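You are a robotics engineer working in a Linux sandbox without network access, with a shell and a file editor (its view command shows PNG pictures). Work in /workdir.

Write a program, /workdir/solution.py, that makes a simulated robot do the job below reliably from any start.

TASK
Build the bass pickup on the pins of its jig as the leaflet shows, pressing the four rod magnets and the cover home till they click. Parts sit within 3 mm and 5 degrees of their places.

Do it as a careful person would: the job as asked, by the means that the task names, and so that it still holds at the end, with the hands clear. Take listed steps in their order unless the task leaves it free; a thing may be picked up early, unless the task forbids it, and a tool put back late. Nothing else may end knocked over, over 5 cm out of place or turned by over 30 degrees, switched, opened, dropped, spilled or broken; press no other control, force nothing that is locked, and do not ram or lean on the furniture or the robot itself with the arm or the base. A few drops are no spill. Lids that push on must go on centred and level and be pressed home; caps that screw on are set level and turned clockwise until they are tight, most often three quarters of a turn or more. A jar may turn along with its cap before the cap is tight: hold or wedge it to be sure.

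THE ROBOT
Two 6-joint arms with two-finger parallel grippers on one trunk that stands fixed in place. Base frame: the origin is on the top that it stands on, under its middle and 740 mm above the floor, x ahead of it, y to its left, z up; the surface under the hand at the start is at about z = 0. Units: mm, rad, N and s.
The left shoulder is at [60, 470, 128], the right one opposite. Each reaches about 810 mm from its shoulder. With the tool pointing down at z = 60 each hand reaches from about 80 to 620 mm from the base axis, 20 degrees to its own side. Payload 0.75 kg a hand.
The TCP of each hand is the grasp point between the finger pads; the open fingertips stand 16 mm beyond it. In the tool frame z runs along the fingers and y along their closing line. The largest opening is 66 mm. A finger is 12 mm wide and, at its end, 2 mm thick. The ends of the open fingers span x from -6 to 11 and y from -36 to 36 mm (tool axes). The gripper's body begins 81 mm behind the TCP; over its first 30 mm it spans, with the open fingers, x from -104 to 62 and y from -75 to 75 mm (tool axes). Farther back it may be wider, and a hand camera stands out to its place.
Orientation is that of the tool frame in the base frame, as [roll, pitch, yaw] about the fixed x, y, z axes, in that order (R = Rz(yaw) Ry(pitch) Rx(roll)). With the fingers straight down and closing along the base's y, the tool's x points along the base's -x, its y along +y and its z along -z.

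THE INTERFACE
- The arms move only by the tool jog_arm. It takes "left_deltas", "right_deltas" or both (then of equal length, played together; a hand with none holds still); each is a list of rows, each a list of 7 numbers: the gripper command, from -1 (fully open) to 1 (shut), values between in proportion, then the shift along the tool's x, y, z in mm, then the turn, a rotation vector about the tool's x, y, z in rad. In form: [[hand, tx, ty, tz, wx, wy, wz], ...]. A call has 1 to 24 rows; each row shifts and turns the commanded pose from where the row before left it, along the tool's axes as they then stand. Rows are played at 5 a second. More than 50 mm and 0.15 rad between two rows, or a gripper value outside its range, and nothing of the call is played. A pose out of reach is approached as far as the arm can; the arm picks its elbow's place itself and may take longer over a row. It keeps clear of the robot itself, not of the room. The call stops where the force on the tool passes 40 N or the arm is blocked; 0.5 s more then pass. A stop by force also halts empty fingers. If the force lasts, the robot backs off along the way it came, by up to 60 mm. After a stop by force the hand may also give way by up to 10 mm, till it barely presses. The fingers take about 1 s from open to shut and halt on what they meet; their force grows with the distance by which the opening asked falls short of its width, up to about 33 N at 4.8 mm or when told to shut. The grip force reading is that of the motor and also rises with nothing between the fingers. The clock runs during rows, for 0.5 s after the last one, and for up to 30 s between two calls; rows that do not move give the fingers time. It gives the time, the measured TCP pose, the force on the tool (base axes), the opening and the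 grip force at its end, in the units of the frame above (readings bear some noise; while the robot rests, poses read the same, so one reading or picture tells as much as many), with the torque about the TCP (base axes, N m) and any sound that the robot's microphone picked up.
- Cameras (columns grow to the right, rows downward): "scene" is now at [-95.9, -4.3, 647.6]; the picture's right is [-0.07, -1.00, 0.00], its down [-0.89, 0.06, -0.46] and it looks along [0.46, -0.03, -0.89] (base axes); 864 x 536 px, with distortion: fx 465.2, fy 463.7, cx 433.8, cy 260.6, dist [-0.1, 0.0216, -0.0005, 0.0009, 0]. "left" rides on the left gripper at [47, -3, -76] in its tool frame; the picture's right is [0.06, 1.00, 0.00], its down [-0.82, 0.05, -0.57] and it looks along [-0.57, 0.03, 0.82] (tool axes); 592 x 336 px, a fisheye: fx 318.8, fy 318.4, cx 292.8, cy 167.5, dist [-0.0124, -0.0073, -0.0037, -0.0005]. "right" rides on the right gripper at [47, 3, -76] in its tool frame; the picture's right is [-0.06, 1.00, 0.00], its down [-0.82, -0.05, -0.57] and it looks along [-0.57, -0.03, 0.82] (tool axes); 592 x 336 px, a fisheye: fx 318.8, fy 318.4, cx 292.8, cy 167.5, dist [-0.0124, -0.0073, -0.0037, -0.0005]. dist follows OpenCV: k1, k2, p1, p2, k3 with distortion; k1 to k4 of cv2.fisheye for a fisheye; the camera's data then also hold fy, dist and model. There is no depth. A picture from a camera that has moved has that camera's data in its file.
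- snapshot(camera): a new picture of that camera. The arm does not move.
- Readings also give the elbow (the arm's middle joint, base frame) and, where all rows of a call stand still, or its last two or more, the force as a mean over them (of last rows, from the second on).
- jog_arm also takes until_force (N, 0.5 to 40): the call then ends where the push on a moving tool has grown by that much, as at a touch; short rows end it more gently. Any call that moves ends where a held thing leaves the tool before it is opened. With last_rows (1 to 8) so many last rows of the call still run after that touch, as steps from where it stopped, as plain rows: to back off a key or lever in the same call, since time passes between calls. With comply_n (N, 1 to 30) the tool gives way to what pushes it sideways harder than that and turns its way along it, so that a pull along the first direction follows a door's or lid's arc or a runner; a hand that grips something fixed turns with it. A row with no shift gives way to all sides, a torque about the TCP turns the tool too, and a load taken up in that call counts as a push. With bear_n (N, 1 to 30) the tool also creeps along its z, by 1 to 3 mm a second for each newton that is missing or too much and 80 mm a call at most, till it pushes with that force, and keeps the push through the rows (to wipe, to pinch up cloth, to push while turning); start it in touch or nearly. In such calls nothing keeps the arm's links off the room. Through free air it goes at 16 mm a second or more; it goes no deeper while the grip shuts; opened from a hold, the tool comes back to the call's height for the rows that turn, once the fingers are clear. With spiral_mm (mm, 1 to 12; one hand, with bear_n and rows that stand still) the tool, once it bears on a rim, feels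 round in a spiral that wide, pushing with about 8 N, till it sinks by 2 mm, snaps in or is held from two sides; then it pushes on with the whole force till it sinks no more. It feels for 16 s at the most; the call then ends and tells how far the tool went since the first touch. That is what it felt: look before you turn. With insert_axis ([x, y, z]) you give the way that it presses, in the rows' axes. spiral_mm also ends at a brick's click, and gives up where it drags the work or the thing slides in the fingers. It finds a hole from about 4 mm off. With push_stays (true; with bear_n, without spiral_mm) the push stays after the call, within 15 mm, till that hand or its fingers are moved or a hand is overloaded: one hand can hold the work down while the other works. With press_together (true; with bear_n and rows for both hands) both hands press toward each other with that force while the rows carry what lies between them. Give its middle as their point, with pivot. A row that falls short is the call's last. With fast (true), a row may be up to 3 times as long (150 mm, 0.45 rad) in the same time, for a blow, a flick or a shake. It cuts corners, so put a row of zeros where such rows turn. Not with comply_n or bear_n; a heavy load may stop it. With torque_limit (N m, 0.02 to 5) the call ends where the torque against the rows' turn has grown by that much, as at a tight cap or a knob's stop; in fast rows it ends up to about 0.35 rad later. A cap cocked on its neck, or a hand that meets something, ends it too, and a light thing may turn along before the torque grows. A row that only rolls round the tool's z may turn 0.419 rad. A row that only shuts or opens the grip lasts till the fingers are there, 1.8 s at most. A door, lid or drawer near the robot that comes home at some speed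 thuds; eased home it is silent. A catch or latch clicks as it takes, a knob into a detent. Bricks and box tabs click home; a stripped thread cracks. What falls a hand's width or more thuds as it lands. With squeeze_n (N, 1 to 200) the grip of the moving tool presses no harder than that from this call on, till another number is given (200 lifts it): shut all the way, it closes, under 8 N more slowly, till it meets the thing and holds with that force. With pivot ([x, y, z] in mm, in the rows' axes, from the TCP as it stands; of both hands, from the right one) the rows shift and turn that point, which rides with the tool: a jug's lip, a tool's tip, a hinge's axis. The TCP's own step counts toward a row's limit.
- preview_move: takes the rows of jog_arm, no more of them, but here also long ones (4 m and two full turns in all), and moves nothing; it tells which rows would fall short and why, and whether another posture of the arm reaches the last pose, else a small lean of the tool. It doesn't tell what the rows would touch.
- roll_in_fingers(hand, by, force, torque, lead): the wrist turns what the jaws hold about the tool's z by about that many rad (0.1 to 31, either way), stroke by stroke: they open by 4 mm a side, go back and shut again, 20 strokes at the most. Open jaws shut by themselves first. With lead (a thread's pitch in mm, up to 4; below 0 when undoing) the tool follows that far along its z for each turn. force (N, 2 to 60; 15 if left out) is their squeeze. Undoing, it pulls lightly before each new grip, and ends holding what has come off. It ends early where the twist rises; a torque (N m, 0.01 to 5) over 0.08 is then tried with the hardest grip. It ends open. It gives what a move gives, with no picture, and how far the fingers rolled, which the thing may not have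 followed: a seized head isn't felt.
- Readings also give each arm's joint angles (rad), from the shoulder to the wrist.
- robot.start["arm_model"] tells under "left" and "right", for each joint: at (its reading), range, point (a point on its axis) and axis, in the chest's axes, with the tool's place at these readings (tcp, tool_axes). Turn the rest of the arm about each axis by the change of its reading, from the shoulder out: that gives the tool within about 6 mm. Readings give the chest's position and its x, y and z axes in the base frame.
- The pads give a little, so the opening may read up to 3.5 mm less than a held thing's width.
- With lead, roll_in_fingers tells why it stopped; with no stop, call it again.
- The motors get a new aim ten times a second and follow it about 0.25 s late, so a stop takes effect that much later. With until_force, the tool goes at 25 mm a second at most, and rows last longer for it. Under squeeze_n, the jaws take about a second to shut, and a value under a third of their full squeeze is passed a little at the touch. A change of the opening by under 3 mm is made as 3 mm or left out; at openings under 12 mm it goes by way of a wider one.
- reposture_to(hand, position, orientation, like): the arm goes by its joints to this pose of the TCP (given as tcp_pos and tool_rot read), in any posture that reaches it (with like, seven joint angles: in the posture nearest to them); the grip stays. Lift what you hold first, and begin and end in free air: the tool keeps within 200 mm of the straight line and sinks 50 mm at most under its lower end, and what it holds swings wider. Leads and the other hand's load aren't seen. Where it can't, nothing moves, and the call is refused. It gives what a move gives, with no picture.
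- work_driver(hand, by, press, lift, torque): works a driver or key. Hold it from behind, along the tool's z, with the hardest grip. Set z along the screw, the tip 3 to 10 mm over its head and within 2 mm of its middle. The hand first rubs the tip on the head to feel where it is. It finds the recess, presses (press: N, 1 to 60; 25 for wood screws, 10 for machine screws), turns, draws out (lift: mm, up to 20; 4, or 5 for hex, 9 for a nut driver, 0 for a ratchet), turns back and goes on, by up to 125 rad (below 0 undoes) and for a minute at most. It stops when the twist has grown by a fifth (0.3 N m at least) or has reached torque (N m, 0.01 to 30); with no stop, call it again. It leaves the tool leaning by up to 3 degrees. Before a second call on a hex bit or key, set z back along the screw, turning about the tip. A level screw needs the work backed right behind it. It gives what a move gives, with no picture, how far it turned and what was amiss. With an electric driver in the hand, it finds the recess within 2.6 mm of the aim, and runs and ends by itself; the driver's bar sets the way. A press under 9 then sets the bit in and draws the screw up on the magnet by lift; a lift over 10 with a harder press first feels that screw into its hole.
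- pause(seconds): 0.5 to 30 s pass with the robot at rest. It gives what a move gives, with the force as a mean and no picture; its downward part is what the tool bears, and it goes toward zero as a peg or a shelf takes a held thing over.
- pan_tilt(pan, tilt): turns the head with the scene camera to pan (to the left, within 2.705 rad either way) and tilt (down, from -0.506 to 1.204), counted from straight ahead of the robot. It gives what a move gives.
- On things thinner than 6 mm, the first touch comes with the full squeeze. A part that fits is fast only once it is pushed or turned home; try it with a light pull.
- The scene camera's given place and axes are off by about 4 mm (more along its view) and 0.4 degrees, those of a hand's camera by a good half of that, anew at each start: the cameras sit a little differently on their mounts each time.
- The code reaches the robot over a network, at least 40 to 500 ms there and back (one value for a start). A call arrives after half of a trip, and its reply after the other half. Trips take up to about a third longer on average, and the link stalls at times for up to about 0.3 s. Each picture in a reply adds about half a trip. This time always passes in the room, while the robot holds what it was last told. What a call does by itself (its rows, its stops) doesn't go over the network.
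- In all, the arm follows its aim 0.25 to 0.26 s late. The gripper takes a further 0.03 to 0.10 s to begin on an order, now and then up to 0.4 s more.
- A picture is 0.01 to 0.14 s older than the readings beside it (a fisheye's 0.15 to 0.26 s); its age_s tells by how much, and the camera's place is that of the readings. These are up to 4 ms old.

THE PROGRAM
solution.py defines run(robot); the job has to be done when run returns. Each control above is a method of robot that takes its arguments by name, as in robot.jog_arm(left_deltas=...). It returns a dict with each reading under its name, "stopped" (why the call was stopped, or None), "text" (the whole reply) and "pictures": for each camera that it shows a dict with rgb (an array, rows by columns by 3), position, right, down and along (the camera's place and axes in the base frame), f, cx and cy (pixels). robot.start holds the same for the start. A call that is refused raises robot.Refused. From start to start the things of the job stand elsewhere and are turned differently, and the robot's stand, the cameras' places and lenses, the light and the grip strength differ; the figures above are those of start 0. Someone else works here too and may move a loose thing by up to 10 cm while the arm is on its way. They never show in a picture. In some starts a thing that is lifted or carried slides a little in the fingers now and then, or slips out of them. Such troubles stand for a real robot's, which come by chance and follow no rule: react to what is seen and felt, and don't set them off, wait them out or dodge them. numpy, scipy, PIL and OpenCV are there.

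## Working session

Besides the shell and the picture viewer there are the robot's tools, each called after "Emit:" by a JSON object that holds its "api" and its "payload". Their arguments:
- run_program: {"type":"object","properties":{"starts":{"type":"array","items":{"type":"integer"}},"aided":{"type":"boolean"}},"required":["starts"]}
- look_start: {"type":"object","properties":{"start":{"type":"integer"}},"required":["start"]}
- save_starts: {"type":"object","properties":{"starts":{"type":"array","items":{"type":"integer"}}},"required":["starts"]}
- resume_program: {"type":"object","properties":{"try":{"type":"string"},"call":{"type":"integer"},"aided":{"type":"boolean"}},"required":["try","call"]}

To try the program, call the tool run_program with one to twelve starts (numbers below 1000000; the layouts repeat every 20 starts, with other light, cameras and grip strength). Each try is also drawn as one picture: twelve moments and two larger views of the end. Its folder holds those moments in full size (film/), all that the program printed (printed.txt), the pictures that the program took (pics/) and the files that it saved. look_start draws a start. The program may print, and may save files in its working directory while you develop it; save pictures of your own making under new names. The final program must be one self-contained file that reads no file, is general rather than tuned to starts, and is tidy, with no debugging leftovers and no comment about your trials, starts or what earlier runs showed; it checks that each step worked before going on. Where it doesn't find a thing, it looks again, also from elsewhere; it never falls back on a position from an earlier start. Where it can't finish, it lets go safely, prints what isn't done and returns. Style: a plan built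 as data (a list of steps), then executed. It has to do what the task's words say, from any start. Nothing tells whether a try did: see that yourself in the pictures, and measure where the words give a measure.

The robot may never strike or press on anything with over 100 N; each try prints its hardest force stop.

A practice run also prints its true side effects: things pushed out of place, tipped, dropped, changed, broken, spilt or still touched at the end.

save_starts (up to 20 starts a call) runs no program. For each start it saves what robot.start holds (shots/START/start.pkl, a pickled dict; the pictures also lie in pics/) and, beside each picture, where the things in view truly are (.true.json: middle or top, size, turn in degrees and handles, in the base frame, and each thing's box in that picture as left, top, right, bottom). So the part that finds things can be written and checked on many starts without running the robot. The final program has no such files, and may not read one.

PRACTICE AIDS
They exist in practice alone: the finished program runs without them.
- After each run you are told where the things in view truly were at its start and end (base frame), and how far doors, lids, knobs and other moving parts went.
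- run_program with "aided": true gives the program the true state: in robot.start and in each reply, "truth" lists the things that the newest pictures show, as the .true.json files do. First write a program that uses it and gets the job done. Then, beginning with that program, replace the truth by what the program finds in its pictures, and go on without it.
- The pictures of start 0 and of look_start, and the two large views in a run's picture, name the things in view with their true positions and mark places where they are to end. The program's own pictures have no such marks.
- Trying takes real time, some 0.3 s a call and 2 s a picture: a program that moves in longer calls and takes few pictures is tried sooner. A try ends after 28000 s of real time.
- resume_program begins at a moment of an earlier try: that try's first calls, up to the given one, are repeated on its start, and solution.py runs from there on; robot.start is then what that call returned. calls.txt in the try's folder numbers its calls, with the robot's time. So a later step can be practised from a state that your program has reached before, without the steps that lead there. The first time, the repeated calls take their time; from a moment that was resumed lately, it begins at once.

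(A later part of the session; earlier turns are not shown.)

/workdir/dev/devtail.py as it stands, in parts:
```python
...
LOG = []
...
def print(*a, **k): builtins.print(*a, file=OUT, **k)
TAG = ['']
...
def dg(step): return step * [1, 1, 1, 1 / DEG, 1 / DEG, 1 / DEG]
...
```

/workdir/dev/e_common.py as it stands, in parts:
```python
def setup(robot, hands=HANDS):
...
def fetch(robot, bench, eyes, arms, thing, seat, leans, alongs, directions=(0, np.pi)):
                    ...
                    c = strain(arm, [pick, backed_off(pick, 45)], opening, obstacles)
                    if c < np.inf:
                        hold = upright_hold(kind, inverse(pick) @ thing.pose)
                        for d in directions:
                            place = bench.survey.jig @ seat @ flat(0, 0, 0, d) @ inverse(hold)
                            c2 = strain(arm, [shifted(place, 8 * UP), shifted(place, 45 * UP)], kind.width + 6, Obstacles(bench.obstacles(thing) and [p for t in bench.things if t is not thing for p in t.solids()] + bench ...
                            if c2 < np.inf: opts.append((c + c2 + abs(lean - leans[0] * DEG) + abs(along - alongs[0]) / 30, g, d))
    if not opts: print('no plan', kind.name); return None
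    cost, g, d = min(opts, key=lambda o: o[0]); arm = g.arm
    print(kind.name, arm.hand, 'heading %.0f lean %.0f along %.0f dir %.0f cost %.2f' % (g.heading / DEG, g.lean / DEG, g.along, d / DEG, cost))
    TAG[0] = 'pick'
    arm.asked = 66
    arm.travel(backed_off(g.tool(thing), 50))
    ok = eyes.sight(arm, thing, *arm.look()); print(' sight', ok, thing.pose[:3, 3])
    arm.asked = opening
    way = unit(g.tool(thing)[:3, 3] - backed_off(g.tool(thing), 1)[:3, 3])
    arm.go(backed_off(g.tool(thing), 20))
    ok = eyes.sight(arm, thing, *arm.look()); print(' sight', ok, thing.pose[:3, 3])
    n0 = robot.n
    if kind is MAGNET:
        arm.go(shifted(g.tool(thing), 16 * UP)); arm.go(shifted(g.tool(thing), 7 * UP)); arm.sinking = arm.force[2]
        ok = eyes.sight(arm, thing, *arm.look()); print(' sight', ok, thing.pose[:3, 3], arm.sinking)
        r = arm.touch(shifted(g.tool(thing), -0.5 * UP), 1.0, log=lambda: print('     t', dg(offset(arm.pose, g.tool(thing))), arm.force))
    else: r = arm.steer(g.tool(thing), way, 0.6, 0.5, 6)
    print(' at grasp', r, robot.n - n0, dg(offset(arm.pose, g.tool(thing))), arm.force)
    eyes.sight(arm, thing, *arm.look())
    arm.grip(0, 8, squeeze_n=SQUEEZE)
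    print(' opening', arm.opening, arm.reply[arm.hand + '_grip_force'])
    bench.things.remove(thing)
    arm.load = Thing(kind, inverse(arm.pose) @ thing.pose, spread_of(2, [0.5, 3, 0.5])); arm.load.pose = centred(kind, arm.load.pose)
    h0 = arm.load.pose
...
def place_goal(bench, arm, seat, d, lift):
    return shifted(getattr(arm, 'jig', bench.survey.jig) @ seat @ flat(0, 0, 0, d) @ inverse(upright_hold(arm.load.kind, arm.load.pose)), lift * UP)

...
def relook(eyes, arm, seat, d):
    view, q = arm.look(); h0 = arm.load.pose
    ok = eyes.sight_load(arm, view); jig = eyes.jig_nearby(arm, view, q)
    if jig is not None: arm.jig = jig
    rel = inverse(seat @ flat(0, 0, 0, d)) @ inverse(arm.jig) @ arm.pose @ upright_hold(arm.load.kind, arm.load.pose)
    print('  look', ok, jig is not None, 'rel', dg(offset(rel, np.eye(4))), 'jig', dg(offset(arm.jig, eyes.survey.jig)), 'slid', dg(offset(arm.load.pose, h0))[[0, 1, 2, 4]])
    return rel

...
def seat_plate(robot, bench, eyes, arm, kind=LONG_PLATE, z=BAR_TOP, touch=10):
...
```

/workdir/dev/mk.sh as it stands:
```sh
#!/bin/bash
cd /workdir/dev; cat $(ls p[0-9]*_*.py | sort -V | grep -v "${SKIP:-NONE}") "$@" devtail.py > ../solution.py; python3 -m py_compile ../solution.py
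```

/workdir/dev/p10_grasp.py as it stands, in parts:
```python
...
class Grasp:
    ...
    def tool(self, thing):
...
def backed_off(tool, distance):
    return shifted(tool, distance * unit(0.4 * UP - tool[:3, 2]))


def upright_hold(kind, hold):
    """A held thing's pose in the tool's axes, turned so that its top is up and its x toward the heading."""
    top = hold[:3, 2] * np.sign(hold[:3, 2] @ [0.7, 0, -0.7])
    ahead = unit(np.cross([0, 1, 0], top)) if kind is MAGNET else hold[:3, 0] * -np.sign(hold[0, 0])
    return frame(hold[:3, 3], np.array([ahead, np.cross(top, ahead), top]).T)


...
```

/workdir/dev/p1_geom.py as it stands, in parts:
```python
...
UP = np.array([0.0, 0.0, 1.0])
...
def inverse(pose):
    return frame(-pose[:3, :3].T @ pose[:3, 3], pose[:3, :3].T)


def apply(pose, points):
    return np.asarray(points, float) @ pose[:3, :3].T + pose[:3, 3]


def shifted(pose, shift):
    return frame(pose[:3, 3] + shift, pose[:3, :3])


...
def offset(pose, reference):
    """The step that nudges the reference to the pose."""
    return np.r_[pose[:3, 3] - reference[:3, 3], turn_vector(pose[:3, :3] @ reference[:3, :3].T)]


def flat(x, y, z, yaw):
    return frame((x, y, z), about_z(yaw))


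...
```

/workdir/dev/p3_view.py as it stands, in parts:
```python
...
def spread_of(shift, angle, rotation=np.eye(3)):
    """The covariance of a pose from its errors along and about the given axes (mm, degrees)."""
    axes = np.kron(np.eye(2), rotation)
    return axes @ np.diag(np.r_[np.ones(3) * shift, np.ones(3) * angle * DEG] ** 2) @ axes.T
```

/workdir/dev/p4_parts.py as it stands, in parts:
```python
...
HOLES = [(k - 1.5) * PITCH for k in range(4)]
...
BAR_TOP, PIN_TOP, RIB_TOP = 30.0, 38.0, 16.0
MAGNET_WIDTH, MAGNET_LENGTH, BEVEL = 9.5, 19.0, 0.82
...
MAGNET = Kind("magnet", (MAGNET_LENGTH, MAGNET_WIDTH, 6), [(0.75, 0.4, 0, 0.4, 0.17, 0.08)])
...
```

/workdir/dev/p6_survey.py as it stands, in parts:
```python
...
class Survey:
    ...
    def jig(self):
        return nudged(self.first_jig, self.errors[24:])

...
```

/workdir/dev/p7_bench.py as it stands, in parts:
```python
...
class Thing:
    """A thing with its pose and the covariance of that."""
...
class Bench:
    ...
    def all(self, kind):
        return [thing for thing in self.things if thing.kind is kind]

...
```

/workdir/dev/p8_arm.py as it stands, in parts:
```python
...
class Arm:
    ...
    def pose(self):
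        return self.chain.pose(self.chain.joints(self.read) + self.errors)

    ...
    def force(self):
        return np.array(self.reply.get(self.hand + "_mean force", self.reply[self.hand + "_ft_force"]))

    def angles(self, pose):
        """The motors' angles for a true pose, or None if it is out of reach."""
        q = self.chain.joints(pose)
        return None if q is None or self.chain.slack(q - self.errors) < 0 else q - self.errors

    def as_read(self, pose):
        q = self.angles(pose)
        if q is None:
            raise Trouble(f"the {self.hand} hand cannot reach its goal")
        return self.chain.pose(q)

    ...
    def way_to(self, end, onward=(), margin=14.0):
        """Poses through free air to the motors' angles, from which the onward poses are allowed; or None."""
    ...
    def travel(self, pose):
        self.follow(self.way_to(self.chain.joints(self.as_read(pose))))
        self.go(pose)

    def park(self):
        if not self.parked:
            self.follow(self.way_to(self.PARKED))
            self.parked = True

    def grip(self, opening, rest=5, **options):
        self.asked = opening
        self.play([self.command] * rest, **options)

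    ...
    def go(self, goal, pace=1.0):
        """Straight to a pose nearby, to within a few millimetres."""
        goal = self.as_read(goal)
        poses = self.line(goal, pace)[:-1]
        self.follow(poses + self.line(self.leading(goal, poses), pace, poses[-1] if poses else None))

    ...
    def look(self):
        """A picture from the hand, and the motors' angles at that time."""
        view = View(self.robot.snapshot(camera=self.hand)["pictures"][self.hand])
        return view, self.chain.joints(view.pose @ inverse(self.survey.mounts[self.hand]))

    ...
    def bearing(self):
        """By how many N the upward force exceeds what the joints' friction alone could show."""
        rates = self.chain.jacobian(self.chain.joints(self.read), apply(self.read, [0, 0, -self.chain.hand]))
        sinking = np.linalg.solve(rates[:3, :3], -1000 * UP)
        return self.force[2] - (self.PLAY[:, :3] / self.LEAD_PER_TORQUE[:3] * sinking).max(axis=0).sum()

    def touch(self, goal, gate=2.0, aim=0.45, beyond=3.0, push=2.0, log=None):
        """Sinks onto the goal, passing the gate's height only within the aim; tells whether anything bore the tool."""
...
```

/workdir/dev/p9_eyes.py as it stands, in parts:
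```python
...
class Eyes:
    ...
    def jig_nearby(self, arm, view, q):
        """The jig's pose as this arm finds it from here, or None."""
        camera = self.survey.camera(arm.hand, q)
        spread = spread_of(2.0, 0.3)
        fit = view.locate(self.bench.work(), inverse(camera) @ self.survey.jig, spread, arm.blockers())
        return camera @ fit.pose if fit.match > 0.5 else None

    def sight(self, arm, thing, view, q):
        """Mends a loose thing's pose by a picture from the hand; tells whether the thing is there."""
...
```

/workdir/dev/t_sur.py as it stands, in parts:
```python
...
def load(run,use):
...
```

```bash
cd /workdir/dev; cat ../runs/024*/out.txt | cut -c1-170
```

```text
r 270 50 n 7 side [0.5 0.3 0.3 0.3] z [ 1.1  0.5  0.5 -2. ] ang 0.5 bear -0.1
r 270 50 n 8 side [0.2 0.1 0.2 0.3] z [ 0.6  0.4 -0.5 -1.6] ang 0.2 bear 0.3
r 270 50 n 9 side [0.4 0.3] z [ 1.2 -0.8] ang 0.3 bear -0.0
r 270 50 n 8 side [0.  0.2 0.1 0.4] z [-0.   0.1 -0.2 -1.1] ang 0.9 bear 0.4
r 90 0 n 9 side [1.  0.7 0.1 0.3 0.9] z [ 0.7 -0.1 -0.3 -0.4 -1.1] ang 0.7 bear 0.9
r 90 0 n 7 side [0.6] z [-1.2] ang 1.3 bear -0.0
r 90 0 n 8 side [0.3 0.6 0. ] z [ 1.1  0.8 -1.3] ang 0.9 bear -0.1
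r 90 0 n 3 side [3.1] z [-1.] ang 0.8 bear 0.9
l 270 0 n 9 side [0.2 0.2 0.9 0.4] z [ 1.   0.9  0.5 -1.7] ang 0.4 bear -0.2
l 270 0 n 8 side [0.3 0.2 0.2 0.5] z [ 0.3  0.2 -0.  -2.6] ang 0.6 bear 1.1
l 270 0 n 10 side [0.6 0.1 0.2 0.3 0.3 0.1] z [ 1.1  1.1  1.1  1.  -0.4 -0.7] ang 0.7 bear 0.0
l 270 0 n 7 side [0.2] z [-0.7] ang 0.4 bear 0.7
l 90 50 n 15 side [0.5 0.9 0.3 0.1] z [ 0.4  0.3 -0.5 -1.6] ang 0.7 bear -0.4
l 90 50 n 9 side [0.4 0.4 0.5 1.1 0.6] z [ 1.1  0.5  0.2 -0.2 -5. ] ang 0.2 bear 0.1
l 90 50 n 7 side [1.5] z [-0.8] ang 0.3 bear -1.0
l 90 50 n 9 side [0.2 0.3 0.6 0.3 0.4] z [ 1.2  0.9  0.7 -0.2 -0.9] ang 0.5 bear -0.2
r 270 50 n 11 side [0.1 0.2 0.3] z [ 0.5  0.3 -1.5] ang 0.4 bear 0.0
r 270 50 n 7 side [0.  0.4 0.2 0.5] z [ 1.1  0.6 -0.4 -1.3] ang 0.7 bear 0.0
r 270 50 n 14 side [0.2 0.6] z [-0.2 -1.3] ang 0.5 bear 0.5
r 270 50 n 24 side [0.4 0.1 0.2] z [ 0.7  0.2 -0.7] ang 0.5 bear -0.1
r 90 0 n 4 side [1.  0.8 0.7] z [ 0.3  0.7 -2.2] ang 0.2 bear -1.1
r 90 0 n 8 side [0.2 0.2 0.6 0.6 1.2] z [ 0.3  0.2 -0.2 -0.5 -1.9] ang 0.3 bear 0.9
r 90 0 n 7 side [0.  0.2 0.3] z [-0.4 -0.4 -0.6] ang 0.2 bear 1.6
r 90 0 n 7 side [0.7] z [-0.7] ang 0.4 bear 1.3
l 270 0 n 7 side [0.1 0.1 0.3 0.9 1. ] z [ 1.2  1.   0.8  0.2 -3.4] ang 0.6 bear 0.4
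l 270 0 n 8 side [0.1 0.1 0.1 0.1 0.4] z [ 0.8  0.6  0.4  0.3 -0.8] ang 0.2 bear 0.9
l 270 0 n 11 side [0.4 0.5 0.6 0.9] z [ 0.5  0.1 -0.2 -2. ] ang 0.8 bear 0.2
l 270 0 n 10 side [0.3 0.2 0.3 0.5] z [ 1.   0.8  0.2 -1.2] ang 0.6 bear 0.9
l 90 50 n 12 side [1.3 0.4 0.1 0.5 0.6] z [ 0.8  0.5  0.7 -0.5 -0.8] ang 0.3 bear -0.1
l 90 50 n 14 side [1.1 0.3] z [-0.4 -1.3] ang 0.9 bear -0.1
l 90 50 n 8 side [0.3 0.2 0.2] z [ 1.1 -0.2 -0.6] ang 0.7 bear 0.6
l 90 50 n 31 side [1.  0.8 0.4 1.2 0.8 0.9] z [ 1.2  0.6  1.   1.1  1.  -0.8] ang 0.3 bear -0.0
```

```bash
cd /workdir/dev; python3 - <<'E'
s=open('e_common.py').read()
s=s.replace('''    cost, g, d = min(opts, key=lambda o: o[0]); arm = g.arm
''','''    for cost, g, d in sorted(opts, key=lambda o: o[0]):
        arm = g.arm; arm.asked = 66
        if arm.way_to(arm.angles(backed_off(g.tool(thing), 45)), [arm.as_read(g.tool(thing))]): break
    else: print('no way'); return None
''').replace("arm.travel(backed_off(g.tool(thing), 50))","arm.travel(backed_off(g.tool(thing), 45))")
s=s.replace('''arm.go(shifted(g.tool(thing), 16 * UP)); arm.go(shifted(g.tool(thing), 7 * UP)); arm.sinking = arm.force[2]
        ok = eyes.sight(arm, thing, *arm.look()); print(' sight', ok, thing.pose[:3, 3], arm.sinking)
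        r = arm.touch(shifted(g.tool(thing), -0.5 * UP), 1.0, log=lambda: print('     t', dg(offset(arm.pose, g.tool(thing))), arm.force))''','''r = arm.touch(g.tool(thing), 4, 1.0, 5, log=lambda: print('     t', dg(offset(arm.pose, g.tool(thing))), arm.bearing()))''')
open('e_common.py','w').write(s)
E
cat > e_mag.py <<'E'
def run(robot):
    survey, bench, eyes, arms = setup(robot)
    seat_plate(robot, bench, eyes, [arms['left']]).park()
    holes = sorted(HOLES, key=lambda x: -apply(survey.jig, [x, 0, 0])[1])
    d = 0 if survey.jig[1, 0] < 0 else np.pi
    for k, m in enumerate(sorted(bench.all(MAGNET), key=lambda m: -m.pose[0, 3])):
        seat = flat(holes[0], 0, BAR_TOP + MAGNET_LENGTH / 2, 0)
        try: got = fetch(robot, bench, eyes, [arms['right']], m, seat, [-40, -45, -35, -50], [-4], [d])
        except Trouble as e: print(e); continue
        if not got: continue
        holes.pop(0); arm = got[0]
        TAG[0] = 'seat'
        goal = lambda lift, x=0, y=0: place_goal(bench, arm, seat @ flat(x, y, 0, 0), d, lift)
        where = lambda: (inverse(seat) @ inverse(arm.jig) @ arm.pose @ upright_hold(MAGNET, arm.load.pose) @ [0, 0, -9.5, 1])[:3] + [0, 0, 9.5]
        arm.travel(goal(40)); relook(eyes, arm, seat, d)
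        u = [(0, 1), (0, -1), (1, 0), (-1, 0)][len(holes)]
        for r in (3, 1.6, 1.1, 0.6, 0):
            x, y = r * np.array(u)
            arm.go(goal(16, x, y)); arm.go(goal(10, x, y)); relook(eyes, arm, seat, d); n0 = robot.n
            r = arm.touch(goal(0, x, y), 4, log=lambda: print('     t', where(), arm.bearing()))
            print(' touch', (x, y), r, robot.n - n0, where(), arm.force); relook(eyes, arm, seat, d)
            if any(e['r'].get('heard') for e in LOG[n0:]): break
        arm.grip(20, 6, free=False); arm.load = None; arm.go(backed_off(arm.pose, 30), 0.3)
        TAG[0] = 'check'
        view, q = arm.look(); jig = eyes.jig_nearby(arm, view, q); t = Thing(MAGNET, jig @ seat, spread_of(2, 4))
        print(' placed', eyes.sight(arm, t, view, q), dg(offset(inverse(jig) @ t.pose, seat)))
        bench.built.append(Thing(MAGNET, seat)); del arm.jig
    arms['right'].park()
E
./mk.sh e_common.py e_mag.py
cat > so.sh <<'E'
#!/bin/bash
# so.sh run [first] [keep] : out.txt with the step lines thinned
tail -n +${2:-11} $(ls -d /workdir/runs/$1 | tail -1)/out.txt | cut -c1-${4:-150} | awk -v K=${3:-3} '/^     t/{a[n++]=$0;next}{for(i=(n>K?n-K:0);i<n;i++)print a[i]; n=0; print}'
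E
chmod +x so.sh
```

```text
(no output)
```

Emit:
{"api": "run_program", "payload": {"starts": [118,102], "aided": true}}

```text
start 118: the program ran to its end; ended at 427 s after 353 calls; force stops 0; side effects: none; picture: runs/025_start118/film.png
truly, at the start (base frame, mm): long bobbin plate middle [231.0, 178.0, 17.0], turned -77.0 degrees; copper coil middle [392.0, -301.0, 6.0], turned 19.0 degrees; short bobbin plate middle [309.0, 195.0, 17.0], turned -77.0 degrees; rod magnet middle [167.0, -288.0, 5.0], turned 17.0 degrees; rod magnet middle [379.0, -204.0, 5.0], turned 147.0 degrees; rod magnet middle [442.0, -249.0, 5.0], turned -87.0 degrees; rod magnet middle [210.0, -76.0, 5.0], turned 118.0 degrees; oval pickup cover middle [254.0, -360.0, 8.0], turned -4.0 degrees; ribbed parts board middle [270.0, 186.0, 8.0], turned -77.0 degrees; magnet rack middle [250.0, -240.0, 7.0], turned -90.0 degrees; leaflet middle [592.0, -9.0, 133.0], turned -89.0 degrees
truly, at the end (base frame, mm): long bobbin plate middle [320.0, -20.0, 31.0], turned 90.0 degrees; copper coil middle [392.0, -301.0, 6.0], turned 19.0 degrees; short bobbin plate middle [309.0, 195.0, 17.0], turned -77.0 degrees; rod magnet middle [167.0, -288.0, 5.0], turned 17.0 degrees; rod magnet middle [321.0, -14.0, 37.0], turned -134.0 degrees; rod magnet middle [320.0, 9.0, 40.0], turned -105.0 degrees; rod magnet middle [320.0, -29.0, 40.0], turned -135.0 degrees; oval pickup cover middle [254.0, -360.0, 8.0], turned -4.0 degrees; magnet rack middle [250.0, -240.0, 7.0], turned -90.0 degrees; ribbed parts board middle [270.0, 186.0, 8.0], turned -77.0 degrees

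start 102: the program ran to its end; ended at 139 s after 107 calls; force stops 0; side effects: pk pole3 is still touched; picture: runs/025_start102/film.png
truly, at the start (base frame, mm): long bobbin plate middle [306.0, 349.0, 17.0], turned -116.0 degrees; copper coil middle [464.0, 75.0, 6.0], turned -161.0 degrees; short bobbin plate middle [378.0, 314.0, 17.0], turned -116.0 degrees; rod magnet middle [173.0, 76.0, 5.0], turned 43.0 degrees; rod magnet middle [197.0, -41.0, 5.0], turned 16.0 degrees; rod magnet middle [209.0, 74.0, 5.0], turned -26.0 degrees; rod magnet middle [283.0, 64.0, 5.0], turned 39.0 degrees; oval pickup cover middle [406.0, -77.0, 8.0], turned 40.0 degrees; ribbed parts board middle [342.0, 332.0, 8.0], turned -116.0 degrees; magnet rack middle [300.0, -140.0, 7.0], turned -90.0 degrees
truly, at the end (base frame, mm): long bobbin plate middle [393.0, 77.0, 22.0], turned -90.0 degrees; copper coil middle [464.0, 75.0, 6.0], turned -161.0 degrees; short bobbin plate middle [378.0, 314.0, 17.0], turned -116.0 degrees; rod magnet middle [173.0, 76.0, 5.0], turned 43.0 degrees; rod magnet middle [197.0, -41.0, 5.0], turned 16.0 degrees; rod magnet middle [209.0, 74.0, 5.0], turned -26.0 degrees; rod magnet middle [370.0, 106.0, 76.0], turned -160.0 degrees; oval pickup cover middle [406.0, -77.0, 8.0], turned 40.0 degrees; ribbed parts board middle [342.0, 332.0, 8.0], turned -116.0 degrees; magnet rack middle [300.0, -140.0, 7.0], turned -90.0 degrees; leaflet middle [644.0, 51.0, 133.0], turned -86.0 degrees
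EXC AttributeError("'Arm' object has no attribute 'jig'")
```

```bash
cd /workdir/dev; for s in 118 102; do ./so.sh "025*$s" 26 2 | grep -v 'look True True\|sight True'; done
```

```text
 placed True [ 0.91  0.12  0.05  0.   -0.01 -0.17]
magnet right heading 0 lean -40 along -4 dir 180 cost 1.62
     t [ 1.07 -0.06  2.59 -0.15  0.17  0.08] 1.2538024480522099
     t [ 1.1   0.1   2.54 -0.13  0.46  0.  ] 4.50248552502725
 at grasp True 9 [ 1.1   0.1   2.54 -0.13  0.46  0.  ] [-8.45 -8.38  8.35]
 opening 8.2 20.4
 load True [ 4.45  0.95 15.01] [-0.89  0.95 -0.33  0.03 -0.6   0.03] 8.2
     t [-1.77 -0.36  2.95] 1.462453960805457
     t [-1.74 -0.25  2.7 ] -0.6738880487067398
   #140 jog_arm None {'heard': 'snap'}
     t [-2.26  0.08  0.96] -0.5541220030431813
     t [-1.56 -0.3   0.8 ] 4.689680998639906
 touch (np.int64(-3), np.int64(0)) True 20 [-1.56 -0.3   0.8 ] [-3.39 -3.42  7.85]
 placed True [-0.04  0.2   0.11 -0.    0.26 -0.  ]
magnet right heading 240 lean -40 along -4 dir 180 cost 1.21
     t [ 0.61  1.06  1.1   0.8  -0.7  -0.1 ] 1.4015136643924664
     t [ 0.61  1.06  1.1   0.8  -0.7  -0.1 ] 4.821513664392467
 at grasp True 10 [ 0.61  1.06  1.1   0.8  -0.7  -0.1 ] [11.31 11.87  7.24]
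 opening 8.2 20.5
 load True [ 1.62  1.04 16.81] [-0.67  1.04  0.11  0.02  0.19  0.02] 8.2
     t [ 2.37 -1.96  2.82] 0.1092578035593359
     t [ 3.41 -2.09  2.53] 2.8304019293474663
 touch (np.int64(3), np.int64(0)) True 32 [ 3.41 -2.09  2.53] [ 1.14 -3.47  6.08]
     t [ 1.28 -0.8   2.28] 0.5659633104961306
     t [ 3.19 -1.62  2.57] 2.0896255624484033
 touch (np.float64(1.6), np.float64(0.0)) True 7 [ 3.19 -1.62  2.57] [ 0.47 -0.43  5.35]
     t [ 1.19 -0.45  2.28] 1.4887376956502187
     t [ 1.38 -0.64  2.27] 2.5509364147326807
 touch (np.float64(1.1), np.float64(0.0)) True 10 [ 1.38 -0.64  2.27] [-2.87 -4.2   5.81]
     t [ 0.9  -0.49  1.15] -0.18854606590364575
     t [ 1.22 -0.88  1.08] 2.034975649591926
 touch (np.float64(0.6), np.float64(0.0)) True 17 [ 1.22 -0.88  1.08] [-4.34 -6.8   5.28]
     t [ 0.27 -0.63  1.52] 1.9133523004527855
     t [ 0.36 -0.73  1.51] 2.704462348453866
 touch (np.int64(0), np.int64(0)) True 10 [ 0.36 -0.73  1.51] [-2.59 -5.93  5.97]
 placed True [-2.09  0.54 -1.37  0.76 -1.22  0.06]
magnet right heading 210 lean -35 along -4 dir 180 cost 1.05
     t [ 0.28  0.29  1.19  0.81 -0.2   0.77] 1.6696360691478116
     t [ 0.29  0.59  1.19  0.85 -0.18  0.74] 8.100241005581413
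 at grasp True 10 [ 0.29  0.59  1.19  0.85 -0.18  0.74] [ 4.24  5.52 10.63]
 opening 8.2 23.8
 load True [ 2.02  0.91 16.47] [ 0.23  0.91  0.19  0.    0.49 -0.  ] 8.2
     t [-0.53 -2.11  1.61] -0.10136821976867161
     t [ 0.36 -2.22  1.35] 2.9535053740636608
 touch (np.int64(0), np.int64(-3)) True 10 [ 0.36 -2.22  1.35] [-8.51 -8.34  6.35]
     t [-0.66 -1.15  0.54] -2.01089059089019
     t [-0.62 -1.03  0.58] -2.9576559399459845
   #326 jog_arm None {'heard': 'snap'}
     t [ 0.3  -1.26 -0.32] 0.1505940713597389
     t [ 0.26 -1.33 -0.43] 3.209480053665337
 touch (np.float64(0.0), np.float64(-1.6)) True 12 [ 0.26 -1.33 -0.43] [-1.43 -1.95  6.62]
 placed True [0.04 0.18 0.16 0.49 0.25 0.  ]
no way
magnet right heading 128 lean -35 along -4 dir 180 cost 1.04
     t [ 0.61  0.34  2.01 -0.12  0.13  0.1 ] 0.9182307828601206
     t [ 0.82  0.84  1.91 -0.09  0.1   0.12] 2.4700337123338967
 at grasp True 11 [ 0.82  0.84  1.91 -0.09  0.1   0.12] [ -8.02 -12.77   4.94]
 opening 8.1 19.1
 load True [ 4.78 -0.21 16.21] [ 1.46 -0.21 -0.1   0.01 -0.12  0.02] 8.1
Traceback (most recent call last):
  File "solution.py", line 1300, in run
    try: _run(robot)
         ~~~~^^^^^^^
  File "solution.py", line 1246, in run
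    arm.travel(goal(40)); relook(eyes, arm, seat, d)
                          ~~~~~~^^^^^^^^^^^^^^^^^^^^
  File "solution.py", line 1198, in relook
    rel = inverse(seat @ flat(0, 0, 0, d)) @ inverse(arm.jig) @ arm.pose @ upright_hold(arm.load.kind, arm.load.pose)
                                                     ^^^^^^^
AttributeError: 'Arm' object has no attribute 'jig'
```

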